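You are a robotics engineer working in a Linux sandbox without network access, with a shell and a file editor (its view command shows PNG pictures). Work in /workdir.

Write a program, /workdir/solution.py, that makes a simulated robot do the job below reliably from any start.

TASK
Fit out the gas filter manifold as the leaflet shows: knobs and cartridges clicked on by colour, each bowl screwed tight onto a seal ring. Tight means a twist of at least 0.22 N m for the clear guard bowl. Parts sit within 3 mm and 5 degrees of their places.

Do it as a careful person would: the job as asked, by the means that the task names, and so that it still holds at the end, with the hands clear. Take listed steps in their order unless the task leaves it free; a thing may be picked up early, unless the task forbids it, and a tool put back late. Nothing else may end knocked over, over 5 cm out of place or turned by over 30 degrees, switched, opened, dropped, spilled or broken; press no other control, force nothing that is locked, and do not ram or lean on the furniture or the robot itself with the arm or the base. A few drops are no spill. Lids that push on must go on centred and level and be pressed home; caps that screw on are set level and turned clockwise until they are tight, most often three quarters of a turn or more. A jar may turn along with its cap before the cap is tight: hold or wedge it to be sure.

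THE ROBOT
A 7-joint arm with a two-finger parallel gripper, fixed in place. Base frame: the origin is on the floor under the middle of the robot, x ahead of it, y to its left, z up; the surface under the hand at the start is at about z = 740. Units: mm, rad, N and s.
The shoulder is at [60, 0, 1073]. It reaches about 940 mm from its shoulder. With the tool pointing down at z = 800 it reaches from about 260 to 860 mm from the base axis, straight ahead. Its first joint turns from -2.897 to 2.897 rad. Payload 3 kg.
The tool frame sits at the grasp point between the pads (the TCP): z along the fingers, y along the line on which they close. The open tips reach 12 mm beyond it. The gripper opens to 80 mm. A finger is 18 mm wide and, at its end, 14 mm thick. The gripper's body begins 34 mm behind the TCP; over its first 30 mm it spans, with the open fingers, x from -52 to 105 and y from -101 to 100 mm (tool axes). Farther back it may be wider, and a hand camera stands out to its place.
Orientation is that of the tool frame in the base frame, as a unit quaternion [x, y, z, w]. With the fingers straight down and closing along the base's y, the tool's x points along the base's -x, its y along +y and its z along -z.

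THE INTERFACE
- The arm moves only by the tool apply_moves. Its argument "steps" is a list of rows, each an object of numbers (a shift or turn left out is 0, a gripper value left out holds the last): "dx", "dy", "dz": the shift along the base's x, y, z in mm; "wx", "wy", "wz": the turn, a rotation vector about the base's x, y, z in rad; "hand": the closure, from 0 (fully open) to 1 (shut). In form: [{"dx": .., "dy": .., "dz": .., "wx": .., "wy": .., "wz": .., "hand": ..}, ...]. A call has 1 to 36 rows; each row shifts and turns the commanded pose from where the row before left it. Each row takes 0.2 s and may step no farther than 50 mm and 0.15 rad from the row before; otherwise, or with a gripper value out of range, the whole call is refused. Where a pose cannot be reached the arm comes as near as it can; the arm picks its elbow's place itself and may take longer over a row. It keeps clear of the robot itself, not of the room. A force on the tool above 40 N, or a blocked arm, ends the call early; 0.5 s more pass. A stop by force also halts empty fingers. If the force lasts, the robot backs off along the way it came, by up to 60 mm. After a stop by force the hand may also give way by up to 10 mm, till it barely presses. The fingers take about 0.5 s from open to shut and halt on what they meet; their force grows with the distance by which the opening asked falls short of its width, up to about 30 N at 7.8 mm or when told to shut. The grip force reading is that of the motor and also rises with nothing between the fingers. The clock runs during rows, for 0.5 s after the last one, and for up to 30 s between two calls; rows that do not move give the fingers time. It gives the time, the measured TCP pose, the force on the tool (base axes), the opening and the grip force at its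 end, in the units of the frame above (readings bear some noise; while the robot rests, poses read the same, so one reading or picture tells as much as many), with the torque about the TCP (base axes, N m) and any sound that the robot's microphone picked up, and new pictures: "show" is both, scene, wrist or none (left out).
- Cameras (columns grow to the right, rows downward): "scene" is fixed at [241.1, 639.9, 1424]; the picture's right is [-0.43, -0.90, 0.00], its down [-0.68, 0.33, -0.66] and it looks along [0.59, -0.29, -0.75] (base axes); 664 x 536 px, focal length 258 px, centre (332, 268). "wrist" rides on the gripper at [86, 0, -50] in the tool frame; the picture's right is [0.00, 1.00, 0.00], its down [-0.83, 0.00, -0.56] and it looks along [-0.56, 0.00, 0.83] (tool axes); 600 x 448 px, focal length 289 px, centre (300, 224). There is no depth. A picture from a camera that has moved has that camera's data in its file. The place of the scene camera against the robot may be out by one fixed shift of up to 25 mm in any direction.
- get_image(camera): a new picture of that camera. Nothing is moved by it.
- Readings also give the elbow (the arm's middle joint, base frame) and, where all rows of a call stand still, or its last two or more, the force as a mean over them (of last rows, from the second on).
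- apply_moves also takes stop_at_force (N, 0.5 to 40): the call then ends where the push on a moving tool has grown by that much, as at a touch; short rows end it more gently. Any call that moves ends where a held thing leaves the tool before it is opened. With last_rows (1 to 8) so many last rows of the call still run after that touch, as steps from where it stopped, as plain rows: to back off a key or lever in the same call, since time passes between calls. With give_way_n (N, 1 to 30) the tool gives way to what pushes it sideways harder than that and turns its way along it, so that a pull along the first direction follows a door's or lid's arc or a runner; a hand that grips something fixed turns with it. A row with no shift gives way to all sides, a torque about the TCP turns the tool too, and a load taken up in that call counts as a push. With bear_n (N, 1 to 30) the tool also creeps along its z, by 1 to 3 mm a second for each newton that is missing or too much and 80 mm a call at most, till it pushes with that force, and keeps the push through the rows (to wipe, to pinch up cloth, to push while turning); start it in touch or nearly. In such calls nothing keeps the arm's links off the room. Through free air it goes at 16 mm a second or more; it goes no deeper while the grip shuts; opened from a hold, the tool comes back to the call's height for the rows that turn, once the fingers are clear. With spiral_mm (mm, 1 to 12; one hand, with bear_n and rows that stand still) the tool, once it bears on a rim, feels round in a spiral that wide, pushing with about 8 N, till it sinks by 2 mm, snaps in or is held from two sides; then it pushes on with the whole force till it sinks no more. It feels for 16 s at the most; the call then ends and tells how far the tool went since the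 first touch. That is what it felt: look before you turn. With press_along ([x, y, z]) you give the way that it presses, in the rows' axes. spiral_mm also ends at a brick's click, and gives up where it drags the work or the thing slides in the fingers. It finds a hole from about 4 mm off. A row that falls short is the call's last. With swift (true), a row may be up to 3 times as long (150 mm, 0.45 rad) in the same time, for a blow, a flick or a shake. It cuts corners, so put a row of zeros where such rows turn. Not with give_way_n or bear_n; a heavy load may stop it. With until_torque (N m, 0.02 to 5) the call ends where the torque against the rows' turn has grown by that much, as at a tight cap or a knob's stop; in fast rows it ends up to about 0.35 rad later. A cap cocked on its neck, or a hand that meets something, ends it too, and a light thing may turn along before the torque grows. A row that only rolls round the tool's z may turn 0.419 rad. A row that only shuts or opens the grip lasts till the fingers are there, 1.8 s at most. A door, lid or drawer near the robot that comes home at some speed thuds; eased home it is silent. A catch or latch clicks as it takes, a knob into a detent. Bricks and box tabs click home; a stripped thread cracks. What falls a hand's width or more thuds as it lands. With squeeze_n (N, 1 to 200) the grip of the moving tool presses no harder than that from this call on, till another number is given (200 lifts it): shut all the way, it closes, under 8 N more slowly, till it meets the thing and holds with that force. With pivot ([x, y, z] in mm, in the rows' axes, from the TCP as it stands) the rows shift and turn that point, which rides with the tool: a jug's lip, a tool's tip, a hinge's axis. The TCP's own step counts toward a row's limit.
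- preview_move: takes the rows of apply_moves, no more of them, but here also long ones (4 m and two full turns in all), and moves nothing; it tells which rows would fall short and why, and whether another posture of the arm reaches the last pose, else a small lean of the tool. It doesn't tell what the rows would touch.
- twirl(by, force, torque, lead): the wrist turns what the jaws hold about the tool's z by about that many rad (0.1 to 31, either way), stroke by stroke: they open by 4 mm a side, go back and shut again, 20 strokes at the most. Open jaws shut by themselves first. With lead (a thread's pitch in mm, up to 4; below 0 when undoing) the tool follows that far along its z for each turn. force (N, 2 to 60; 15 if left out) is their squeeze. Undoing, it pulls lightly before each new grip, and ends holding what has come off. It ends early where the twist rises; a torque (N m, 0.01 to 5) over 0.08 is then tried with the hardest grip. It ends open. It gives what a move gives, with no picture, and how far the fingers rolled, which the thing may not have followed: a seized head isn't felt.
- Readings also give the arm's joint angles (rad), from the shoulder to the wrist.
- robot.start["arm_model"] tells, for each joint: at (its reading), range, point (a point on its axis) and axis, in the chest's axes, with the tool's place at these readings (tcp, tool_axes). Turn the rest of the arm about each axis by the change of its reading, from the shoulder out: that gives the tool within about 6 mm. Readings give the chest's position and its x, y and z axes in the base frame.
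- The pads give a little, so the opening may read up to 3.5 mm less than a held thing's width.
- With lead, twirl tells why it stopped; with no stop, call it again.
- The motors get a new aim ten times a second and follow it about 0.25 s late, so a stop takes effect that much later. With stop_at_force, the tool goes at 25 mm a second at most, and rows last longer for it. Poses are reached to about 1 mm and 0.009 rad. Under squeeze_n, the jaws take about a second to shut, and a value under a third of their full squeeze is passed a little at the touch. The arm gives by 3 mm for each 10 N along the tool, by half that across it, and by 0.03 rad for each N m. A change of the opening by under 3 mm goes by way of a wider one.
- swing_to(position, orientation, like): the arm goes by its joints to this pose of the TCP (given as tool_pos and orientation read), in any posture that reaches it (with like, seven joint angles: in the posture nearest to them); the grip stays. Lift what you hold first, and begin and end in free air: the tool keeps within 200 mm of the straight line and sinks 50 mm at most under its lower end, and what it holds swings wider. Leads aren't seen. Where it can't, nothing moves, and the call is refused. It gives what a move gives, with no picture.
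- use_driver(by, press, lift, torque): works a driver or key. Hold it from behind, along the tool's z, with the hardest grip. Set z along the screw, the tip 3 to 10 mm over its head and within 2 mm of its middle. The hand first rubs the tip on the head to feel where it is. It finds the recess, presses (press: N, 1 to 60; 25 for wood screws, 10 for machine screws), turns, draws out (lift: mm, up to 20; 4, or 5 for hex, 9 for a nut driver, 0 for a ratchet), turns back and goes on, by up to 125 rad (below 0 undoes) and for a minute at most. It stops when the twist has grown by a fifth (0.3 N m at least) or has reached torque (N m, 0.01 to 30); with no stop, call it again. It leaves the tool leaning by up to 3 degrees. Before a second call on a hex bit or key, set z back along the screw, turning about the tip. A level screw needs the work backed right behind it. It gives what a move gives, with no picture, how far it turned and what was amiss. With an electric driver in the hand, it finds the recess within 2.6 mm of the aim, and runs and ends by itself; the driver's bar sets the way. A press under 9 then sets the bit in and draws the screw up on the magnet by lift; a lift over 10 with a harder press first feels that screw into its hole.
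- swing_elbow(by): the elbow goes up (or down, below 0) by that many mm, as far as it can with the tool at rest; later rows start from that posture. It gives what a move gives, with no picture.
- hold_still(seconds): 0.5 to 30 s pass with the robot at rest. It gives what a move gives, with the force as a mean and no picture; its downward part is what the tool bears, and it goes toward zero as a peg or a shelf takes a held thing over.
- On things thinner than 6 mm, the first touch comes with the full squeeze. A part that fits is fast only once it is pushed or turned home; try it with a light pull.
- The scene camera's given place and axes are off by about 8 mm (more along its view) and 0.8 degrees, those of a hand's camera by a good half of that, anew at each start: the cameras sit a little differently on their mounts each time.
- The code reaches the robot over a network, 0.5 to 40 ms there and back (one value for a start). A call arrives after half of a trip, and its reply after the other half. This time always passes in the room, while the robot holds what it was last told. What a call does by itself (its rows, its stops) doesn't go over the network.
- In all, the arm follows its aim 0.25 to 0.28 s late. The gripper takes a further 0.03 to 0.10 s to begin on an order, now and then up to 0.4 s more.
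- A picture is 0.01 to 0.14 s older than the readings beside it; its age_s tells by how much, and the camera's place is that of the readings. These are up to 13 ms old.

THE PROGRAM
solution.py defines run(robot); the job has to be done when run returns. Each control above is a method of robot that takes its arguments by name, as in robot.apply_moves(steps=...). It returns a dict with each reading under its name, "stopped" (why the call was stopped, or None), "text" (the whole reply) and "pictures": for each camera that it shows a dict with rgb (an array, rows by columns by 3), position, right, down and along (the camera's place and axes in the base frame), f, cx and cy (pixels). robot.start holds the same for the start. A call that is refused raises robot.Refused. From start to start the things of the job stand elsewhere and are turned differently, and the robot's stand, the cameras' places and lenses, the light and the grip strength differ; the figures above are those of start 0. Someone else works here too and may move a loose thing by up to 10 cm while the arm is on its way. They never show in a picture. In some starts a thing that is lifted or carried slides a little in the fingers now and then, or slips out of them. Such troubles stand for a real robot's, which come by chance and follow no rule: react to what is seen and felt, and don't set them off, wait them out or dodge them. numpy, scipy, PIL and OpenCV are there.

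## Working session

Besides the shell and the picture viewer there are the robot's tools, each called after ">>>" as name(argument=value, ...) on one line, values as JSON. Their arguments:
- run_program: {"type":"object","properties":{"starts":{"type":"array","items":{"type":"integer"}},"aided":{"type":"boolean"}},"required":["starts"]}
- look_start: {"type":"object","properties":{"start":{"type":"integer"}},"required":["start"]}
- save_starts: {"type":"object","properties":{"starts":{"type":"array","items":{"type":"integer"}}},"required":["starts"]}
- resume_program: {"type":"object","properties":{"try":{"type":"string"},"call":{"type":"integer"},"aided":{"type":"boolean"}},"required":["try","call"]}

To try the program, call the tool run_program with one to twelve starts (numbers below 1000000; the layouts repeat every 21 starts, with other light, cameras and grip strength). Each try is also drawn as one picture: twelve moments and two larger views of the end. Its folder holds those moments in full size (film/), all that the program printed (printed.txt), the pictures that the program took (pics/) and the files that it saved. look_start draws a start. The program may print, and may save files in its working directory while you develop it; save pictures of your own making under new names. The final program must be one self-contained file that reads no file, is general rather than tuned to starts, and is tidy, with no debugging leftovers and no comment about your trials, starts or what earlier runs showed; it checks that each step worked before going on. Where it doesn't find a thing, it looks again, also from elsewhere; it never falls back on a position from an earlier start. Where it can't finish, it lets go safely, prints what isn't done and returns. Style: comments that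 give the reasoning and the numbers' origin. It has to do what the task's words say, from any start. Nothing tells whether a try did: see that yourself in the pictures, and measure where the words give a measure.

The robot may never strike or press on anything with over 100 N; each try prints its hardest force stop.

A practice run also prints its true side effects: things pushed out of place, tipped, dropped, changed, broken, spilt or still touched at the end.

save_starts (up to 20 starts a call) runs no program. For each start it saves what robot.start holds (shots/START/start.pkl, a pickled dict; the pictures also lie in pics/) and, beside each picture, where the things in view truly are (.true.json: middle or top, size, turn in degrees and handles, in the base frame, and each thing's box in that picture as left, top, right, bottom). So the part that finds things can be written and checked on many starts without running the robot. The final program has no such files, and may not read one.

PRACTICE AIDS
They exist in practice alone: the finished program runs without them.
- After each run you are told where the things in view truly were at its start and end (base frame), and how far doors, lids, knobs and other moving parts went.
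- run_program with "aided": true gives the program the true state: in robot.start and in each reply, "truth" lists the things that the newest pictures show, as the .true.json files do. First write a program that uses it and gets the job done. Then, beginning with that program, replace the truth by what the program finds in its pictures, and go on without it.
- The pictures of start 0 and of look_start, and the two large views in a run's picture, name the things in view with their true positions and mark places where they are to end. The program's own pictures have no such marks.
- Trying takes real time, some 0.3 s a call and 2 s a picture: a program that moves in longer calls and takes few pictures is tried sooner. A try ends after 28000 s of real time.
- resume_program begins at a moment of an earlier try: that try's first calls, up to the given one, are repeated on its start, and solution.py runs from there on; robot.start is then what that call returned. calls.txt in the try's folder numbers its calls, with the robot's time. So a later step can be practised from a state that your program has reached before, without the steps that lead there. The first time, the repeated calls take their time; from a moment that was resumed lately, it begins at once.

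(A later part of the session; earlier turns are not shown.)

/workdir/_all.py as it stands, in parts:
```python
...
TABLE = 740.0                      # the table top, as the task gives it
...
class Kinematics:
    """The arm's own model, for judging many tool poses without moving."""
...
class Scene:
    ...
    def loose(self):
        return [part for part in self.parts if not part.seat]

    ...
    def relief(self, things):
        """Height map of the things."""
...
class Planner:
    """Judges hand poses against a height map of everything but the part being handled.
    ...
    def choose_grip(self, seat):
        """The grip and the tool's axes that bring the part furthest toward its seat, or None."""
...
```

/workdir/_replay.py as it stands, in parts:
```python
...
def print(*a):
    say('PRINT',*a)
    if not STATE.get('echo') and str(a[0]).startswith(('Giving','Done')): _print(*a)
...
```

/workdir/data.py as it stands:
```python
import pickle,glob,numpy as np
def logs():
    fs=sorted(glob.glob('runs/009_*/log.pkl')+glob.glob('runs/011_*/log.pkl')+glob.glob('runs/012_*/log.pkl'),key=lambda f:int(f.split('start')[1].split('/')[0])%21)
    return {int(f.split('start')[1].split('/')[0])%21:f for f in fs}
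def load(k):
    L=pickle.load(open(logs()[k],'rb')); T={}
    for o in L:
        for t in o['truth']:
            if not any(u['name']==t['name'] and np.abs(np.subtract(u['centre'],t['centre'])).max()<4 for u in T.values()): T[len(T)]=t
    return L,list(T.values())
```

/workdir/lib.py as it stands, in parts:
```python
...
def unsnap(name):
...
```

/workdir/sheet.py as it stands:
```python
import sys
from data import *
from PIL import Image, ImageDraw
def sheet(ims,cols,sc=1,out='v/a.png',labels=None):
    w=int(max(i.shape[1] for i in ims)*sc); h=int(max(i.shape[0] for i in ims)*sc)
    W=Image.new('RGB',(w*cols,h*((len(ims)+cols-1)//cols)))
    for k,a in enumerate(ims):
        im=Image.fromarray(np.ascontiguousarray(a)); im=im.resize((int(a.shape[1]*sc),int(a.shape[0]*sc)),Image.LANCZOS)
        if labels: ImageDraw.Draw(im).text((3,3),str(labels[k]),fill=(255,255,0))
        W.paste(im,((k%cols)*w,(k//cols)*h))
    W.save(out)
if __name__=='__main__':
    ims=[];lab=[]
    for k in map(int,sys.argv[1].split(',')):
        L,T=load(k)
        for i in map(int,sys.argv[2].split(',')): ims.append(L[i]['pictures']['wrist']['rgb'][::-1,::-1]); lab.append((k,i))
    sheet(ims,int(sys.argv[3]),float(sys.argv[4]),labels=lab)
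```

```bash
cd /workdir && cat src/6_scene.py; cat t_tidy.py; cat lib.py; cat t_snapgrip.py
```

```text
# ---------------------------------------------------------------------------
# What is where on the table
# ---------------------------------------------------------------------------

# The least likeness, from three sides or more, that tells a part from its look-alikes: an empty
# pedestal or a board's dark edge from a ring, a coloured disc from a knob. Long parts hide one another more.
PLAIN = {"knob": 0.65, "ring": 0.62, "cartridge": 0.5, "bowl": 0.5}
# The size of the coloured or black piece by which a part is spotted, and whether that is
# a level hoop. A ring that leans is spotted as a blob, blurred till its hole has closed.
BLOBS = {"knob": [(20, False)], "ring": [(39, True), (56, False)], "cartridge": [(20, False)], "bowl": [(30, False)]}


def distance_to(mask, plan):
    return cv2.distanceTransform(np.uint8(~mask), cv2.DIST_L2, 5) * plan.cell


class Scene:
    """The manifold, the boards and the parts, and a height map of all that the hand could hit."""

    def __init__(self, manifold_, random):
        self.manifold, self.random = manifold_, random
        self.plan = Plan(manifold_.p, 760, 2)
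        self.boards, self.parts = [], []
        self.failures = []             # hand poses that did not work out
        self.table = self.bare = None  # the cells of the table top, and those with nothing on them
        self.heaps = TABLE + 130       # heights of other things; till they are mapped, a bowl may stand anywhere
        self.into_heap = None          # how far each cell lies inside such a thing

    def others(self, part):
        return [other for other in self.parts if other is not part]

    def loose(self):
        return [part for part in self.parts if not part.seat]

    def free_seats(self, kind):
        """The places, by colour and in the manifold's frame, that still lack a part of this kind."""
        seats = {colour: (SEATS[kind][0], y, SEATS[kind][1]) for colour, y in STATIONS.items()}
        return {colour: seat for colour, seat in seats.items() if all(part.seat != seat for part in self.parts)}

    def move_fitted(self):
        """Fitted parts go along with the manifold."""
        for part in self.parts:
            if part.seat:
                part.p, part.R = self.manifold.at(*part.seat), self.manifold.R

    def in_the_way(self, part):
        """On the manifold, or lying so near its ports that the palm will not pass the fitted cartridges."""
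        spine = part.p + np.outer([0, 0.5, 1], part.shape.length * part.axis)
        x, y, _ = ((spine - self.manifold.p) @ self.manifold.R).T
        over = (np.abs(x) < 58 + part.shape.radius) & (np.abs(y) < 135 + part.shape.radius)
        return over.any() or (not part.standing and np.hypot(x[1] - PORT_ROW, max(abs(y[1]) - 88, 0)) < 150)

    def likeness(self, thing, views):
        return likeness(thing.shape, thing.p[None], thing.R[None], views, 2.5, [self.manifold, *self.others(thing)])[0]

    def seems_reversed(self, part, views):
        """A knob or cartridge has much the same outline either way up; its white dot or label tells."""
        if not part.shape.colour:
            return False
        p, R = np.array([part.p, part.at(0, 0, part.shape.length)]), np.array([part.R, part.R @ DOWN])
        held, reversed_ = likeness(part.shape, p, R, views, 2.5, self.others(part))
        return reversed_ > held + 0.06

    def is_home(self, part, views):
        """Whether the pictures show a part at its seat, and not short of it."""
        others = [other for other in self.others(part) if not other.seat or norm((other.p - part.p)[:2]) > 5]
        if part.shape.kind != "ring":
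            # An empty seat has a likeness of up to 0.23; a part, if it is allowed its slight lean, of 0.53 or more.
            R = turn(grid([0, -0.04, 0.04], [0, -0.04, 0.04], [0])) @ part.R
            low, home, high = (likeness(part.shape, np.tile(part.p + z * UP, (len(R), 1)), R, views, 2, others).max()
                               for z in (-SHORT, 0, SHORT))
            return home > max(low, high, 0.42)
        # A ring's boss hides its far side. So its near side must be black, and no spot
        # over the boss's rim black from all sides, as it is where the ring has caught.
        sides = yawed(np.arange(24) * np.pi / 12)[:, 0]
        seat = part.p + 19.3 * sides + 2.5 * UP
        over = np.concatenate([part.p + radius * sides + z * UP for radius, z in grid([14, 16, 18], [13, 15])])
        near = []
        for view in views:
            hidden = np.any([other.hides(seat, view.eye) for other in others], 0)
            near += list(view.black(seat)[view.sees(seat) & ~hidden & (sides @ unit(view.eye - part.p) > 0.15)])
        caught = np.all([view.black(over) | ~view.sees(over) for view in views], 0)
        return len(near) > 8 and np.mean(near) > 0.75 and caught.sum() < 6

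    def map_table(self, views):
        """Finds the boards, the table's extent, and whatever else stands on it."""
        plan = self.plan
        bare = np.sort([view.on_plane(view.bare * view.open, plan, TABLE) for view in views], 0)
        bare = ndimage.binary_opening(bare[-1] / 2 + bare[-2] / 2 > 110, plan.disc(4))
        patches, _ = ndimage.label(bare)
        bare = patches == 1 + np.argmax(np.bincount(patches[bare] - 1))
        hull = cv2.convexHull(np.argwhere(bare)[:, ::-1].astype(np.int32))
        self.table = cv2.fillConvexPoly(np.zeros(bare.shape, np.uint8), hull, 1) > 0
        self.boards = self.find_boards(views, self.table & ~bare)
        known = self.ground() > TABLE
        # Anything wider than a part is a heap: the leaflet, a tub. A heap is taken as 85 mm
        # high at its edge (a tub's wall) and as steep as the leaflet, up to the leaflet's top.
        strange = self.table & ~bare & (distance_to(known, plan) > 6)
        heaps = distance_to(distance_to(~strange, plan) > 32, plan) < 34
        self.into_heap = distance_to(self.table & ~heaps, plan) * heaps
        self.heaps = TABLE + heaps * np.minimum(85 + 2 * self.into_heap, 275)
        self.bare = bare

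    def find_boards(self, views, covered):
        """The two wide, dark patches; the one beyond the manifold's blue end carries the rings."""
        plan = self.plan
        dark, count = sum(view.on_plane(np.float32(np.dstack([
            (view.maps[SHADES.index("black")] > FULL * 1.2) & view.open, view.open])), plan, TABLE + 10)
            for view in views).transpose(2, 0, 1)
        patch = cv2.blur(np.float32(covered & (dark > 0.5 * count)), (int(170 / plan.cell),) * 2)
        shape, boards = board(0, 0, 0), []
        while len(boards) < 2 and patch.max() > 0.4:
            cell = np.unravel_index(cv2.GaussianBlur(patch, (0, 0), 10).argmax(), patch.shape)
            patch[norm(np.indices(patch.shape).T - cell).T * plan.cell < 220] = 0
            seed = np.r_[plan.points(np.array(cell)), TABLE]
            near = sorted(views, key=lambda view: norm(view.eye - seed))[:5]
            R = np.tile(yawed(span(-1.5, 1.5, 0.06)) @ self.manifold.R, (12, 1, 1))
            p = seed + self.random.normal(size=(len(R), 3)) * [8, 8, 0]
            _, p, R = climb(lambda p, R, reach: likeness(shape, p, R, near, 2 * reach),
                            p, R, np.zeros(3), [8, 8, 0, 0, 0, 0.05], self.random)
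            with_rings = (p - self.manifold.p) @ self.manifold.R[:, 1] > 0
            boards.append(Thing(board(-38, 20, 18) if with_rings else board(42, 3, 19), p, R))
            fit(boards[-1], near, leeway([5, 5, 0], [0, 0, 0.03]))
        return boards

    def taken(self, shape, middle):
        """Whether a known part leaves no room there for one of this shape. A ring may hang round a knob."""
        return any(part.covers(middle, 5) for part in self.parts if {shape.kind, part.shape.kind} != {"ring", "knob"})

    def fallen_on_seats(self, shape, views):
        """Yields parts that have dropped onto their own seats, where they blend in with what is under them."""
        for colour, seat in self.free_seats(shape.kind).items():
            for rise in (0,) if shape.kind == "ring" else (0, SHORT) if shape.colour == colour else ():
                part = Thing(shape, self.manifold.at(*seat) + rise * UP, self.manifold.R, None if rise else seat)
                part.standing, near = True, nearest_views(part.p, views)[:4]
                if len(near) > 2 and not self.taken(shape, part.middle) and self.is_home(part, near):
                    yield part

    def find_parts(self, shape, count, views):
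        """Adds up to so many parts of a shape, the plainest first."""
        for part in list(self.fallen_on_seats(shape, views))[:count]:
            self.parts.append(part)
            count -= 1
        plan = Plan(self.manifold.p, 700, 5)
        cells = self.plan.cells(plan.points(np.indices((plan.size,) * 2).transpose(1, 2, 0)))
        floor = np.where(self.table & (self.into_heap < 25), self.ground(), np.inf)[cells]
        heights = TABLE + np.arange(2, 140 if shape.length > 50 else 70, plan.cell)
        found = []
        for size, hollow in BLOBS[shape.kind]:
            enough = len(found) + count + 7
            for seed in seeds(views, shape.colour or "black", plan, heights, size, floor, hollow):
                plain = [part for value, part in found if value > 0.7 and not self.taken(shape, part.middle)]
                if len(plain) >= count or len(found) > enough:
                    break
                if not self.taken(shape, seed) and not any(part.covers(seed, 5) for part in plain):
                    found.append(search_part(shape, seed, views, self.random))
        for value, part in sorted(found, key=lambda pair: -pair[0]):
            if count and value > 0.55 and not self.taken(shape, part.middle):
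                self.refine(part, views)
                seeing = nearest_views(part.middle, views)
                if len(seeing) > 2 and self.likeness(part, seeing) > PLAIN[shape.kind]:
                    self.parts.append(part)
                    count -= 1

    def refine(self, part, views):
        """Fits a loose part to the pictures that show it. One that stands takes the height of its support."""
        shape, others = part.shape, [self.manifold, *self.others(part)]
        views = [view for view in views if view.sees(part.middle)] or views
        if part.standing:
            foot = part.p + (shape.radius - 3) * yawed(span(0, 6, 0.3))[:, 0]
            support = np.sort(self.ground()[self.plan.cells(foot)])[-6]  # the highest level under a quarter of its rim
            if abs(part.p[2] - support) > 4:
                fit(part, views, leeway(3, 0), others)
            if abs(part.p[2] - support) <= 4:
                part.p[2] = support
            else:  # on the manifold it may hang on a stem, a nipple or a thread; elsewhere it leans on something
                part.standing = self.in_the_way(part)
        if part.standing:
            fit(part, views, leeway([3, 3, 0], 0), others)
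        else:
            fit(part, views, leeway(3, min(0.2, 6 / shape.length)), others, UP * shape.length / 2)
            part.p[2] += max(TABLE - 1.5 - lowest(shape, part.p, part.axis), 0)  # a bowl's cap is 1.5 thinner

    def ground(self):
        return self.relief([self.manifold, *self.boards])

    def relief(self, things):
        """Height map of the things."""
        heights = np.full((self.plan.size,) * 2, TABLE, np.float32)
        for thing in things:
            for x, half_x, half_y, top in thing.shape.slabs:
                points = grid(x + span(-half_x, half_x, 1.3), span(-half_y, half_y, 1.3), [top])
                points = thing.p + points @ thing.R.T
                np.maximum.at(heights, self.plan.cells(points), points[:, 2])
            for x, y, low, high, radius in thing.shape.drums:
                points = thing.p + ([x, y, 0] + drum_skin(low, high, radius, 1.3)) @ thing.R.T
                np.maximum.at(heights, self.plan.cells(points), points[:, 2])
        return heights


# dev: rebuilds the scene of a final-build try from its pictures
from lib import *
import json,glob,os
from PIL import Image
class Run:
    def __init__(s,d):
        s.d=d; s.ns=sorted(int(os.path.basename(f).split('_')[0]) for f in glob.glob(d+'/pics/*_wrist.png'))
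        start=pickle.load(open('shots/133/start.pkl','rb')); s.K=Kinematics(start)
        pic=start['pictures']['wrist']; R0=Rotation.from_quat(start['orientation']).as_matrix()
        s.eye=(np.array(pic['position'])-start['tool_pos'])@R0; s.C0=R0.T@np.array([pic[k] for k in('right','down','along')]).T
        s.mount=np.zeros(6); rnd=np.random.default_rng(0); i=1
        while True:
            v,found=search_manifold(s.view(s.ns[i]),rnd); i+=1
            if v>.45: break
        found.p[2]=TABLE; s.S=Scene(found,rnd); views=[s.view(n) for n in s.ns[i:i+5]]
        fit(found,views,leeway([20,20,0],[0,0,.05]),[],reaches=(12,9,6,4,3,2,2,2),mount=s.mount)
        s.views=views+[s.view(n) for n in s.ns[i+5:i+11]]; s.S.map_table(s.views)
    def view(s,n,width=80):
        j=json.load(open(f'{s.d}/pics/{n:03d}_wrist.json')); j['rgb']=np.array(Image.open(f'{s.d}/pics/{n:03d}_wrist.png').convert('RGB'))
        C=np.array([j[k] for k in('right','down','along')]).T; R=Rotation.from_matrix(C@s.C0.T).as_matrix()
        class A: pass
        A.R=R; A.p=np.array(j['position'])-R@s.eye; A.width=width
        return View(j,A,s.mount)
    def snap(s,name):
        S=s.S; th=lambda t:dict(kind=t.shape.kind,colour=t.shape.colour,p=t.p,R=t.R,standing=t.standing,seat=t.seat,drums=t.shape.drums)
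        pickle.dump(dict(mount=s.mount,manifold=th(S.manifold),boards=[th(b) for b in S.boards],parts=[th(q) for q in S.parts],failures=[],maps={k:getattr(S,k) for k in('table','bare','heaps','into_heap')},corner=S.plan.corner),open(f'v/snap_{name}.pkl','wb'))
if __name__=='__main__':
    r=Run('runs/038_start186'); S=r.S
    q=Thing(bowl(),np.array([651.,692,740]),np.eye(3)); q.standing=True
    for n in (521,523,595,664):
        v=r.view(n,58); S.refine(q,[v]); print(n,q.p,v.eye,round(S.likeness(q,[v]),2))
    r=Run('runs/038_start182'); S=r.S; V=[r.view(n,39) for n in r.ns[-4:]]
    S.find_parts(cartridge('blue'),1,V); q=S.parts[0]; print(q.middle,q.axis)
    from t_cover import fill
    fill(S,'cartridge'); S.parts.append(q); r.snap('182')
    side=unit(np.cross(q.axis,UP)); side*=np.sign(side@q.middle)
    for h in (7,47,88): print(h,[int(S.heaps[S.plan.cells(q.at(0,0,h)+side*d)]-TABLE) for d in range(10,60,4)])
    for f in sorted(glob.glob('shots/*/pics/*.true.json'))[:60]:
        for t in (lambda j: j if isinstance(j,list) else j.get('things',[]))(json.load(open(f))):
            if 'leaflet' in t['name'] or 'tub' in t['name']: last=globals().setdefault('seen',{}); last[t['name']]=t
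    print(globals().get('seen'))
# dev: loads src into one namespace
import glob
exec(compile(''.join(open(f).read() for f in sorted(glob.glob('/workdir/src/[0-9]*.py'))),'/workdir/_all.py','exec'))
open('/workdir/_all.py','w').write(''.join(open(f).read() for f in sorted(glob.glob('/workdir/src/[0-9]*.py'))))
from data import logs,load
from sheet import sheet
import time,sys,pickle
np.set_printoptions(precision=2,suppress=True,linewidth=200)
class FakeArm:
    def __init__(s,o): s.p=np.array(o['tool_pos'],float); s.R=Rotation.from_quat(o['orientation']).as_matrix(); s.width=o['gripper_width']
def mkview(o,mount): return View(o['pictures']['wrist'],FakeArm(o),mount)
def overlay(view,things,zoom=1,centre=None,half=None):
    im=view.rgb.copy(); im[~view.open]=im[~view.open]//2+np.uint8([60,0,60])
    x0=y0=0
    if centre is not None:
        c=view.project(centre); x0=int(np.clip(c[0]-half,0,600-2*half)); y0=int(np.clip(c[1]-half,0,448-2*half)); im=im[y0:y0+2*half,x0:x0+2*half]
    im=cv2.resize(im,None,fx=zoom,fy=zoom,interpolation=cv2.INTER_CUBIC)
    for t in things:
        P,N,S=t.shape.outline(t.p[None],t.R[None],view.eye)
        for u in view.project(P[0][S[0]]):
            u=(u-[x0,y0]+.5)*zoom-.5
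            if abs(u).max()<5000: cv2.circle(im,tuple(np.int32(np.round(u*16))),int(16*(0.7 if zoom<2 else 1.3)),(255,255,0) if t.shape.kind!='manifold' else (255,0,255),-1,cv2.LINE_AA,4)
    return im[::-1,::-1]
MK={'knob':lambda c:knob(c),'cartridge':lambda c:cartridge(c),'bowl':lambda c:bowl(),'ring':lambda c:ring(),'manifold':lambda c:manifold()}
def unsnap(name):
    D=pickle.load(open(f'/workdir/v/snap_{name}.pkl','rb'))
    def th(t):
        shape=MK[t['kind']](t['colour']) if t['kind']!='board' else board(t['drums'][0][0],t['drums'][0][4],t['drums'][0][3])
        q=Thing(shape,t['p'],t['R'],t['seat']); q.standing=t['standing']; return q
    S=Scene(th(D['manifold']),np.random.default_rng(0)); S.plan.corner=D['corner']; S.boards=[th(b) for b in D['boards']]; S.parts=[th(q) for q in D['parts']]; S.failures=D['failures']
    for k,v in D['maps'].items(): setattr(S,k,v)
    return S,D['mount']
from lib import *
for name in sys.argv[1:]:
    S,mount=unsnap(name); K=Kinematics(pickle.load(open('runs/'+name.rsplit('_',1)[0]+'/log.pkl','rb'))[0][2])
    due=[k for k in SEATS if S.free_seats(k)][0]
    print('==',name,due)
    for q in S.loose():
        if q.shape.kind!=due and not S.in_the_way(q): continue
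        t0=time.time(); P=Planner(S,K,q,False); c=P.choose_grip(None); how='normal'
        if not c: P=Planner(S,K,q,True); c=P.choose_grip(None); how='cramped'
        print(q,(q.middle-S.manifold.p)@S.manifold.R,q.axis@S.manifold.R,'standing',q.standing,how if c else None,round(time.time()-t0,1))
        if c:
            g,R=c; print('   point',g.point,'place',g.at(*g.point),'axis',g.axis,'open',g.opening,'width',g.width,'tool z',R[:,2],'y',R[:,1])
            g2=g.closed(g.p,g.axis); t0=time.time(); n,goal,R=Planner(S,K,q).choose_goal(g2,None); print('   goal',n,goal.p,goal.axis,'tool z',R[:,2],round(time.time()-t0,1))
```

```bash
cd /workdir && cat src/4_shapes.py src/5_find.py
```

```text
# ---------------------------------------------------------------------------
# The things, as measured in close pictures and with the fingers
# ---------------------------------------------------------------------------

STATIONS = {"green": -88.0, "orange": 0.0, "blue": 88.0}  # along the manifold's y
STEM_ROW, PORT_ROW = -36.0, 25.0                          # along its x, away from the robot
DECK = 26.0                                               # the height of its body

# For each kind of part, in the leaflet's order: its row, the height of its underside when it is
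# home, and how far above that it first has to pass over its stem, boss or nipple.
SEATS = {"knob": (STEM_ROW, DECK + 6, 10), "ring": (PORT_ROW, DECK, 12),
         "cartridge": (PORT_ROW, DECK + 12, 10), "bowl": (PORT_ROW, DECK + 4, 8)}
SHORT = 6.0  # how far above home a part rests before it is clicked on or screwed down


class Shape:
    """The edges by which a thing shows in a picture, and the solids that it fills.

    Its frame stands in the middle of its underside. Each edge point lies on a level circle,
    at an angle that may depend on where the eye is: so one list gives the outline of a
    drum from any side. A straight edge is a row of circles without radius.
    """

    def __init__(self, kind, colour=None):
        self.kind, self.colour = kind, colour
        self.marks, self.drums, self.slabs = [], [], []

    def mark(self, shade, centre, radius, angle, spread=0, follows=0, upright=0, axial=0, face=0, sign=1, erect=0):
        """Edge points at angle + spread * (angle to the silhouette) + follows * (angle to the eye).

        upright: the edge runs along the axis. axial: it bounds the shade at its top (1) or bottom (-1).
        face: it shows only from above (1) or below (-1). erect: only while the thing stands (1) or lies (-1).
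        sign: the shade is inside the circle (1), outside it (-1), or on it with no edge there (0).
        """
        columns = (*centre, radius, angle, spread, follows, upright, axial, face, sign, erect, SHADES.index(shade))
        self.marks = np.array([*self.marks, *np.stack(np.broadcast_arrays(*np.atleast_1d(*columns)), 1)])

    def circle(self, shade, height, radius, count, at=(0, 0), **options):
        self.mark(shade, (*at, height), radius, np.arange(count) * 2 * np.pi / count, **options)

    def band(self, shade, low, high, radius, count, free=(), at=(0, 0), **options):
        """The outline of a drum; free lists its ends (-1, 1) that no other drum covers."""
        along = (np.arange(count) + 0.5) / count * 2 - 1
        for end, height in ((-1, low), (1, high)):
            centre = (*at, height)
            self.mark(shade, centre, radius, 0, along, follows=1, axial=end, face=-end * (end in free), **options)
            if end in free:
                self.mark(shade, centre, radius, np.pi * (1 + along), -along, follows=1, face=end, **options)
        for height in span(low, high, max(6, (high - low) / 8))[1:-1]:
            self.mark(shade, (*at, height), radius, 0, [-1, 1], follows=1, upright=1, **options)

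    def rectangle(self, shade, height, half_x, half_y):
        for side in (0, 1):
            sign, along = 1 - 2 * side, np.linspace(-0.92, 0.92, 12)
            self.mark(shade, (sign * half_x, along * half_y, height), 0, side * np.pi)
            self.mark(shade, (along[::2] * half_x, sign * half_y, height), 0, sign * np.pi / 2)
        self.slabs.append((0, half_x, half_y, height))

    def outline(self, p, R, eye):
        """For rows of poses: edge points, their outward normals square to the sight, and which show."""
        centres = self.marks[:, :3]
        radius, angle, spread, follows, upright, axial, face, sign, _, _ = self.marks[:, 3:].T
        to_eye = np.einsum("kj,kji->ki", eye - p, R)[:, None] - centres
        distance = np.maximum(norm(to_eye[..., :2]), 1e-6)
        angle = (angle + spread * np.arccos(np.minimum(radius / distance, 1))
                 + follows * np.arctan2(to_eye[..., 1], to_eye[..., 0]))
        cos, sin, zero = np.cos(angle), np.sin(angle), np.zeros_like(angle)
        radial = np.stack([cos, sin, zero], -1)
        tangent = np.where(upright[:, None] > 0, UP, np.stack([-sin, cos, zero], -1))
        normals = unit(np.cross(tangent, to_eye - radius[:, None] * radial))
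        outward = np.where(axial != 0, axial * normals[..., 2], sign * np.sum(normals * radial, -1))
        shown = (face * to_eye[..., 2] >= 0) & ((distance > 1.3 * radius) | (upright + np.abs(axial) == 0))
        back = R.transpose(0, 2, 1)
        points = p[:, None] + (centres + radius[:, None] * radial) @ back
        return points, np.sign(outward)[..., None] * normals @ back, shown & self.suits(R)

    def suits(self, R):
        """Which marks belong to each row's posture."""
        return np.outer(np.abs(R[:, 2, 2]) - 0.75, self.marks[:, -2]) >= 0

    def usual(self, R):
        """The marks that show from above: the measure against which a pose's edges are counted."""
        return self.suits(R) & (self.marks[:, -4] >= 0)

    @property
    def shades(self):
        return self.marks[:, -1].astype(int)

    def round(self, length, radius):
        """Declares the shape a part: one drum round its axis."""
        self.length, self.radius = length, radius
        self.drums.append((0, 0, 0, length, radius))
        return self


def knob(colour):
    shape = Shape("knob", colour)
    shape.band(colour, 0, 16.5, 12, 9, free=(-1, 1))
    shape.circle("white", 17, 6, 12, face=1)
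    return shape.round(17, 12.5)


def cartridge(colour):
    shape = Shape("cartridge", colour)
    shape.band(colour, 0, 16, 13, 7, free=(-1,))
    shape.band(colour, 78, 95, 13, 7, free=(1,))
    shape.band("white", 56, 73, 12.4, 5)
    for height in (8, 87):
        shape.circle(colour, height, 4, 4, sign=0)
    return shape.round(95, 13)


def ring():
    shape = Shape("ring")
    shape.band("black", 0, 4, 21.5, 12, free=(-1, 1))
    shape.circle("black", 4, 17, 20, face=1, sign=-1)
    shape.circle("black", 0, 17, 20, face=-1, sign=-1)
    return shape.round(4, 21.5)


def bowl():
    """The collar is a mirror: it shines only where it faces up."""
    shape = Shape("bowl")
    shape.band("black", 101, 119, 21, 12, free=(-1, 1))
    shape.band("grey", 0, 14, 22.5, 6, free=(-1, 1), erect=1)
    for height, face in ((14, 1), (0, -1)):
        shape.circle("white", height, 22, 10, face=face, erect=1)
        shape.circle("white", height, 17.3, 10, face=face, sign=-1, erect=1)
    for height, end in ((14, 1), (0, -1)):
        shape.mark("white", (0, 0, height), 22.5, 0, span(-0.6, 0.6, 0.12), follows=1, axial=end, erect=-1)
    for height in span(25, 90, 16):
        shape.mark("grey", (0, 0, height), 20, 0, [-1, 1], follows=1, upright=1, erect=-1)
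    return shape.round(119, 22.5)


def manifold():
    shape = Shape("manifold")
    shape.rectangle("white", DECK, 57.3, 134.9)
    shape.slabs.append((PORT_ROW, 9, 165, 22))  # the gas fittings at its ends
    for colour, y in STATIONS.items():
        shape.circle(colour, DECK + 0.3, 17.8, 24, at=(STEM_ROW, y))
        shape.band("brass", DECK + 1, DECK + 12, 16.4, 6, free=(-1, 1), at=(PORT_ROW, y))
        shape.drums += [(STEM_ROW, y, DECK, DECK + 6, 8), (STEM_ROW, y, DECK, DECK + 16, 3),
                        (PORT_ROW, y, DECK, DECK + 12, 16.4), (PORT_ROW, y, DECK, DECK + 22, 4)]
    return shape


def board(row, radius, height):
    """A board with three studs in a row: cartridge pegs or ring pedestals."""
    shape = Shape("board")
    shape.rectangle("grey", 10, 85, 110)
    shape.drums += [(row, y, 10, height, radius) for y in (-74, 0, 74)]
    return shape


class Thing:
    """A shape at the pose where it is believed to be."""

    def __init__(self, shape, p, R, seat=None):
        self.shape, self.p, self.R = shape, p, R
        self.standing = False   # squarely on a level support
        self.set_aside = False  # moved once to make room for another part
        self.seat = seat        # once fitted: its place in the manifold's frame
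        self.views = []         # close pictures that bear its pose out
        self.misses = 0         # tries in a row at its seat that failed

    def __str__(self):
        return " ".join(filter(None, (self.shape.colour, self.shape.kind)))

    @property
    def axis(self):
        return self.R[:, 2]

    @property
    def middle(self):
        return self.at(0, 0, self.shape.length / 2)

    def at(self, x, y, z):
        return self.p + self.R @ [x, y, z]

    def skin(self, step):
        return self.p + drum_skin(0, self.shape.length, self.shape.radius, step) @ self.R.T

    def outline(self, view, others):
        """Its edge points and their normals, and which of them the view has in sight past the other things."""
        points, normals, shown = (a[0] for a in self.shape.outline(self.p[None], self.R[None], view.eye))
        shown &= view.sees(points) & normals.any(1)
        for other in others:
            shown &= ~other.hides(points, view.eye)
        return points, normals, shown

    def covers(self, points, margin):
        """Which points lie in a part, or within the margin of it."""
        local = (points - self.p) @ self.R
        return ((norm(local[..., :2]) < self.shape.radius + margin)
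                & (np.abs(local[..., 2] - self.shape.length / 2) < self.shape.length / 2 + margin))

    def hides(self, points, eye):
        """Which points lie behind a part, or behind the manifold's body, seen from the eye."""
        if self.shape.slabs:
            points, eye = (points - self.p) @ self.R, (eye - self.p) @ self.R
            at_deck = points + (eye - points) * (DECK - points[:, 2:]) / (eye[2] - points[:, 2:])
            return (points[:, 2] < DECK - 3) & (np.abs(at_deck[:, :2]) < self.shape.slabs[0][1:3]).all(1)
        rays = unit(points - eye)
        nearest = rays @ (self.middle - eye)
        depths = nearest[:, None] + span(-1, 1, 0.1) * np.hypot(self.shape.length / 2, self.shape.radius)
        in_front = depths < norm(points - eye)[:, None]
        return (self.covers(eye + rays[:, None] * depths[..., None], 1.5) & in_front).any(1)


def drum_skin(low, high, radius, step):
    """Points on the side and the ends of an upright drum."""
    angle, height = grid(span(0, 2 * np.pi, step / max(radius, 1)), span(low, high, step)).T
    ends = grid(span(-radius, radius, step), span(-radius, radius, step), [low, high])
    return np.r_[np.c_[radius * np.cos(angle), radius * np.sin(angle), height], ends[norm(ends[:, :2]) < radius]]


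def lowest(shape, p, axis):
    """Height of a part's lowest point, for rows of poses."""
    rise = axis[..., 2]
    return p[..., 2] + np.minimum(rise, 0) * shape.length - shape.radius * np.sqrt(np.maximum(1 - rise ** 2, 0))


# ---------------------------------------------------------------------------
# Finding things in pictures: seeds, then a coarse search, then a fit to the edges
# ---------------------------------------------------------------------------

def likeness(shape, p, R, views, reach, others=()):
    """Mean edge contrast of rows of poses: near 1 for a plain sight of the thing, 0 for none."""
    total, seen, usual = np.zeros(len(p)), np.zeros(len(p)), shape.usual(R)
    for view in views:
        points, normals, shown = shape.outline(p, R, view.eye)
        contrast, in_sight = view.contrast(points, normals, shape.shades, reach)
        for other in others:
            in_sight = in_sight & ~other.hides(points[0], view.eye)
        # A mark that the pose turns away counts 0.4: less than one found, more than one missed.
        total += np.sum(((contrast - 0.4) * shown + 0.4 * usual) * in_sight, 1)
        seen += np.sum(usual * in_sight, 1)
    return total / np.maximum(seen, 0.5 * len(views) * usual.sum(1))  # a glimpse of a corner proves little


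def seeds(views, shade, plan, heights, size, floor, hollow=False):
    """Middles of blobs (or level hoops) of that size above the floor that show the shade from all sides; best first."""
    # Black begins above the boards' grey; the colours are full at 1.5.
    low, high = (2.2, 3.2) if shade == "black" else (0.1, 1.0)
    total, count = np.zeros((2, len(heights), plan.size, plan.size), np.float32)
    for view in views:
        image = np.float32(np.dstack([ramp(view.maps[SHADES.index(shade)] / FULL, low, high) * view.open, view.open]))
        for layer, height in enumerate(heights):
            laid = view.on_plane(image, plan, height)
            total[layer] += laid[..., 0]
            count[layer] += laid[..., 1]
    agreed = (total / np.maximum(count, min(3, len(views)))) ** 2 * (heights[:, None, None] > floor)
    if hollow:
        inward = size / 2 - norm(np.indices((13, 13)).T - 6) * plan.cell
        rim, hole = np.abs(inward) < 0.7 * plan.cell, inward > 1.5 * plan.cell
        blobs = ndimage.convolve(ndimage.gaussian_filter1d(agreed, 0.7, 0), [rim / rim.sum() - hole / hole.sum()])
    else:
        blur = size / plan.cell / 4
        borders = ("constant" if len(heights) > 1 else "nearest", "nearest", "nearest")
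        blobs = ndimage.gaussian_filter(agreed, blur, mode=borders)
        blobs -= ndimage.gaussian_filter(blobs, (0, 3 * blur, 3 * blur))
    cells = np.argwhere((blobs == ndimage.maximum_filter(blobs, 5)) & (blobs > 0.02))
    cells = cells[np.argsort(-blobs[tuple(cells.T)])]
    return np.c_[plan.points(cells[:, 1:]), heights[cells[:, 0]]]


def climb(score, p, R, pivot, spread, random):
    """Improves rows of poses by breeding the best. spread: mm and rad, each about the base's axes."""
    for size in (1, 0.8, 0.6, 0.45, 0.3, 0.2, 0):
        scores = score(p, R, max(2.0, 4.5 * size))
        best = np.argsort(-scores)[:10]
        if size == 0:
            return scores[best[0]], p[best[0]], R[best[0]]
        parents = np.repeat(best, 9)
        step = random.normal(size=(len(parents), 6)) * spread * size
        step[::9] = 0
        centres = p[parents] + R[parents] @ pivot + step[:, :3]
        R = turn(step[:, 3:]) @ R[parents]
        p = centres - R @ pivot


def nearest_views(point, views):
    return sorted((view for view in views if view.sees(point)), key=lambda view: norm(view.eye - point))[:6]


def search_part(shape, seed, views, random):
    """The best pose of a part with its coloured or black piece near a seed, and its likeness."""
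    views = nearest_views(seed, views)
    anchors = {"cartridge": (8, 40, 87), "bowl": (110,)}.get(shape.kind, (shape.length / 2,))
    tilt = min(7 / shape.length, 0.2)
    level = yawed(random.uniform(0, 2 * np.pi, 300))[:, 0]
    # Standing comes first and gets a bonus: a free pose fits stray edges a little better.
    postures = [(np.tile(UP, (120, 1)), 0, 0.09), (unit(level + random.normal(size=(300, 1)) * 0.1 * UP), tilt, 0),
                (unit(random.normal(size=(300, 3))), tilt, 0), (np.tile(-UP, (60, 1)), 0, 0)]

    def score(p, R, reach):
        return likeness(shape, p, R, views, reach) * (lowest(shape, p, R[:, :, 2]) > TABLE - 3)

    found = [(0, None)]
    for axes, tilt, bonus in postures:
        axes = axes if shape.kind != "ring" else axes[axes[:, 2] > 0]  # a ring has no top or bottom
        p = seed + random.normal(size=axes.shape) * shape.radius / 4 - random.choice(anchors, (len(axes), 1)) * axes
        sunk = TABLE - lowest(shape, p, axes)
        p[:, 2] += np.maximum(sunk, 0)
        resting = (sunk < 15) & (sunk > -55)  # nothing to rest on is higher than the manifold's nipples
        if len(views) > 2 and resting.sum() > 5:
            R = frame_along(axes[resting])
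            value, p, R = climb(score, p[resting], R, UP * shape.length / 2, [3, 3, 3, tilt, tilt, tilt], random)
            found.append((value + bonus, Thing(shape, p, R)))
            found[-1][1].standing = bonus > 0
    return max(found, key=lambda pair: pair[0])


def leeway(shift, twist, axes=np.eye(3)):
    """How far a pose may be out along and about three axes, as the columns of a 6 x 6 matrix."""
    return np.kron(np.eye(2), axes) * np.r_[np.broadcast_to(shift, 3), np.broadcast_to(twist, 3)]


def fit(thing, views, freedom, others=(), pivot=np.zeros(3), reaches=(6, 4, 3, 2, 2), mount=None):
    """Moves a thing within its leeway till its outline lies on the edges in the pictures.

    Given a mount, the camera's mounting error is solved for as well and written into it.
    Returns, for each view, the share of the outline that found an edge within a pixel.
    """
    start, R, shape = thing.at(*pivot), thing.R, thing.shape
    if mount is not None:
        freedom = block_diag(freedom, leeway(8, 0.015))  # the task's figures for a camera's error
    x = np.zeros(freedom.shape[1])
    for reach in reaches:
        rows, misses, weights, shares = [], [], [], []
        for view in views:
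            points, normals, shown = thing.outline(view, others)
            offset, weight, scale = view.edges(points, normals, shape.shades, reach)
            row = np.c_[normals, np.cross(points - thing.at(*pivot), normals)]
            if mount is not None:
                row = np.c_[row, -normals @ view.axes, -np.cross(points - view.eye, normals) @ view.axes]
            rows.append(row @ freedom * scale[:, None])
            misses.append(offset * scale)
            weights.append(weight * shown)
            shares.append(np.sum((weights[-1] > 0.2) & (np.abs(misses[-1]) < 1)) / max(shown.sum(), 8))
        rows, misses, weights = map(np.concatenate, (rows, misses, weights))
        step, trust = np.zeros_like(x), weights
        for _ in range(4):  # edges count as good to half a pixel; stray ones fade out
            weighted = rows.T * trust / 0.5 ** 2
            step = np.linalg.solve(weighted @ rows + np.eye(len(x)), weighted @ misses - x)
            trust = weights / (1 + ((misses - rows @ step) / (0.25 * reach)) ** 2)
        x = x + step
        change = freedom @ x
        thing.R = turn(change[3:6]) @ R
        thing.p = start + change[:3] - thing.R @ pivot
        if mount is not None:
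            mount += (freedom @ step)[6:]
            for view in views:
                view.remount(mount)
    return np.array(shares)


def search_hold(grip, arm, view):
    """Updates a held part's pose in the tool frame from one picture. Returns whether it has gone askew.

    Mostly it just slides down between the pads. A picture tells that to about 2 mm; less counts as 0.
    A swing or a shift to the side has to show plainly, since glare and things behind it mimic those.
    """
    shape, pads = grip.shape, np.array([0, 1, 0])
    down = unit(-arm.R[2] * (1 - pads))
    height = np.clip((5 * UP - grip.p) @ grip.axis, 0, shape.length)  # where the pads have it
    lever = max(height, shape.length - height, 25)
    sway = min(30, 0.7 * lever)
    # In mm: down, across, and the swing of its far end.
    moves = np.r_[grid(span(-4, 24, 0.5), [0], [0]), grid(span(-4, 20, 1.5), span(-8, 8, 2), span(-sway, sway, 1.5))]
    if shape.kind == "knob":  # it has no lever to swing by, and glare on its top would pass for a swing or a rise
        moves = grid(span(-1.5, 24, 0.5), [0], [0])
    R = turn(np.outer(moves[:, 2] / lever, pads)) @ grip.R
    p = grip.at(0, 0, height) + moves[:, :2] @ [down, np.cross(pads, down)] - height * R[:, :, 2]
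    spine = p[:, None] + span(0, shape.length, 4)[:, None] * R[:, None, :, 2]
    between_pads = ((np.abs(spine[..., 0]) < 11) & (spine[..., 2] < 13)).any(1)
    score = likeness(shape, arm.p + p @ arm.R.T, arm.R @ R, [view], 1.5) * between_pads
    score -= 0.004 * norm(moves)  # of two equal fits, the nearer is the likelier
    aside = np.abs(moves[:, 1:]).max(1)
    askew = score.max() > max(0.58, score[aside < 2.1].max() + 0.12)
    best = np.argmax(score - (aside > 0) * (not askew))
    if askew or score[best] > max(0.35, score[(aside == 0) & (norm(moves) < 1.6)].max() + 0.05):
        grip.p, grip.R = p[best], R[best]
    return askew


def search_manifold(view, random):
    """The manifold in one picture, from any of its coloured discs, with its likeness."""
    shape, plan = manifold(), Plan(view.eye, 700, 4)
    yaws, found = yawed(np.arange(0, 2 * np.pi, 0.04)), [(0, None)]
    for colour, y in STATIONS.items():
        for seed in seeds([view], colour, plan, np.array([TABLE + DECK]), 36, TABLE)[:4]:
            # The height stays free, since the camera's place is not yet known well.
            value, p, R = climb(lambda p, R, reach: likeness(shape, p, R, [view], reach),
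                                seed - yaws @ [STEM_ROW, y, DECK], yaws, UP * DECK, [3, 3, 4, 0, 0, 0.02], random)
            found.append((value, Thing(shape, p, R)))
    return max(found, key=lambda pair: pair[0])
```

```bash
cd /workdir && cat runs/038_start182/printed.txt; echo; cat runs/038_start186/printed.txt; ls runs/038_start182 runs/038_start182/film; ls /tmp/*.pkl snaps 2>/dev/null | head -40
```

```text
Trying again: the arm was stopped on its way (stopped in row 9: the held thing left the tool; the commanded pose is now the measured one).
Trying again: the ring is not in the fingers.
Trying again: the ring was not where it had been.
Trying again: the arm was stopped on its way (stopped in row 15: the held thing left the tool; the commanded pose is now the measured one).
Trying again: the blue cartridge is not in the fingers.
Trying again: no cartridge can be gripped.
Trying again: no cartridge can be gripped.
One view is left out: the arm cannot get there (it found no way there; nothing moved).
Trying again: no cartridge can be gripped.
One view is left out: the arm cannot get there (it found no way there; nothing moved).
Trying again: no cartridge can be gripped.
Trying again: no cartridge can be gripped.
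Trying again: no cartridge can be gripped.
Trying again: no cartridge can be gripped.
Trying again: no cartridge can be gripped.
Trying again: no cartridge can be gripped.
Trying again: no cartridge can be gripped.
One view is left out: the arm cannot get there (it found no way there; nothing moved).
Trying again: no cartridge can be gripped.
One view is left out: the arm cannot get there (it found no way there; nothing moved).
Trying again: no cartridge can be gripped.
One view is left out: the arm cannot get there (it found no way there; nothing moved).
Trying again: no cartridge can be gripped.
Trying again: no cartridge can be gripped.
Trying again: no cartridge can be gripped.
Trying again: no cartridge can be gripped.
One view is left out: the arm cannot get there (it found no way there; nothing moved).
Trying again: no cartridge can be gripped.
Trying again: no cartridge can be gripped.
One view is left out: the arm cannot get there (it found no way there; nothing moved).
Trying again: no cartridge can be gripped.
Trying again: no cartridge can be gripped.
Giving up: the searches and tries for the cartridges are used up.
Not done: the cartridge at the blue station.
Not done: the bowl at the green station.
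Not done: the bowl at the orange station.
Not done: the bowl at the blue station.

Trying again: the bowl was not where it had been.
Trying again: the bowl was not where it had been.
Trying again: the bowl was not where it had been.
Trying again: the bowl was not where it had been.
Trying again: the bowl was not where it had been.
Trying again: the bowl was not where it had been.
Trying again: the bowl was not where it had been.
Trying again: the bowl was not where it had been.
Trying again: the bowl was not where it had been.
Trying again: the bowl was not where it had been.
Trying again: the bowl was not where it had been.
Trying again: the bowl was not where it had been.
Trying again: the bowl was not where it had been.
Trying again: the bowl was not where it had been.
Done: all knobs, rings, cartridges and bowls are fitted.
runs/038_start182:
calls.txt
film
film.png
pics
printed.txt
solution.py

runs/038_start182/film:
00_0s.png
01_47s.png
02_89s.png
03_148s.png
04_206s.png
05_339s.png
06_468s.png
07_678s.png
08_795s.png
09_981s.png
10_1148s.png
11_1377s.png
/tmp/cover_bowl.pkl
/tmp/cover_cartridge.pkl
/tmp/cover_knob.pkl
/tmp/cover_ring.pkl
```

```bash
cd /workdir && cat > t_182.py <<'E'
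from lib import *
K=Kinematics(pickle.load(open('shots/133/start.pkl','rb')))
S,mount=unsnap('182')
q=[p for p in S.loose() if p.shape.kind=='cartridge' and p.shape.colour=='blue'][-1]
print([(str(p),p.seat is not None) for p in S.parts])
print(q.middle,q.axis)
base=S.heaps.copy()
for off,slope in ((85,2),(60,2),(40,2),(20,2),(0,2),(0,3),(0,1.5)):
    S.heaps=TABLE+(S.into_heap>0)*np.minimum(off+slope*S.into_heap,275)
    for cr in (False,True):
        c=Planner(S,K,q,cr).choose_grip(None)
        print(off,slope,cr,None if not c else (c[0].point,c[0].axis,c[0].opening,c[1][:,2],c[1][:,1]))
im=np.uint8(np.clip(base-TABLE,0,255)); im=np.dstack([im,np.uint8(S.bare*80),np.uint8(np.clip((S.relief([S.manifold,*S.boards,*S.parts])-TABLE)*5,0,255))])
from PIL import Image
Image.fromarray(im[::-1,::-1]).save('/tmp/h182.png')
E
python3 t_182.py; cat t_cover.py
```

```text
[('green knob', True), ('orange knob', True), ('blue knob', True), ('ring', True), ('ring', True), ('ring', True), ('green cartridge', True), ('orange cartridge', True), ('blue cartridge', False)]
[663.74 533.17 752.65] [-0.81  0.59  0.02]
85 2 False None
85 2 True None
60 2 False None
60 2 True None
40 2 False None
40 2 True None
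20 2 False None
20 2 True None
0 2 False None
0 2 True None
0 3 False None
0 3 True None
0 1.5 False None
0 1.5 True ((0, np.float64(0.0), np.float64(55.599999999999994)), array([ 0.71,  0.68, -0.19]), 57, array([ 0.32,  0.14, -0.94]), array([-0.12,  0.99,  0.11]))
# dev: where on the table can a lying part be gripped?
from lib import *
from t_plan import scene
import t_plan
def fill(S,kind):
    S.parts=[]
    order=list(SEATS)
    for k in order[:order.index(kind)+1]:
        for c,y in STATIONS.items():
            if k==kind and c=='blue': continue
            seat=(SEATS[k][0],y,SEATS[k][1]); S.parts.append(Thing(MK[k](c),S.manifold.at(*seat),S.manifold.R,seat))
def samples(S,kind,n,rnd):
    base=np.maximum(S.relief([S.manifold,*S.boards]),S.heaps); out=[]
    while len(out)<n:
        shape=MK[kind]('blue'); a=rnd.uniform(0,2*np.pi); ax=np.array([np.cos(a),np.sin(a),0])
        m=S.manifold.at(rnd.uniform(-200,230),rnd.uniform(-330,330),shape.radius)
        q=Thing(shape,m-ax*shape.length/2,frame_along(ax))
        if kind=='ring': q=Thing(shape,np.r_[m[:2],TABLE],np.eye(3)); q.standing=True
        c=S.plan.cells(q.skin(4)); h=base[c]
        if not S.table[c].all() or h.max()>TABLE+11 or h.max()-h.min()>1: continue
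        q.p[2]+=h.max()-TABLE; out.append(q)
    return out
if __name__=='__main__':
    kind=sys.argv[1]; res=[]
    for k in map(int,sys.argv[2:]):
        S,K=scene(k); fill(S,kind); rnd=np.random.default_rng(k); t0=time.time(); ok=[]; ok0=[]; tm=0
        for q in samples(S,kind,40,rnd):
            P=Planner(S,K,q); grips,costs=grips_for(q.shape)
            good=np.isfinite(P.reach(grips,q.p[None],frame_along(q.axis)[None],-0.8)[0]).any(); ok0.append(good)
            if not good: t1=time.time(); good=bool(Planner(S,K,q,True).choose_grip(None)); tm=max(tm,time.time()-t1)
            ok.append(good)
            l=(q.middle-S.manifold.p)@S.manifold.R; res.append((k,l,q.axis@S.manifold.R,good,norm(q.middle[:2]-K.shoulder[:2])))
        print(k,kind,np.mean(ok0),np.mean(ok),round(tm,1),round(time.time()-t0),flush=True)
    pickle.dump(res,open(f'/tmp/cover_{kind}.pkl','wb'))
```

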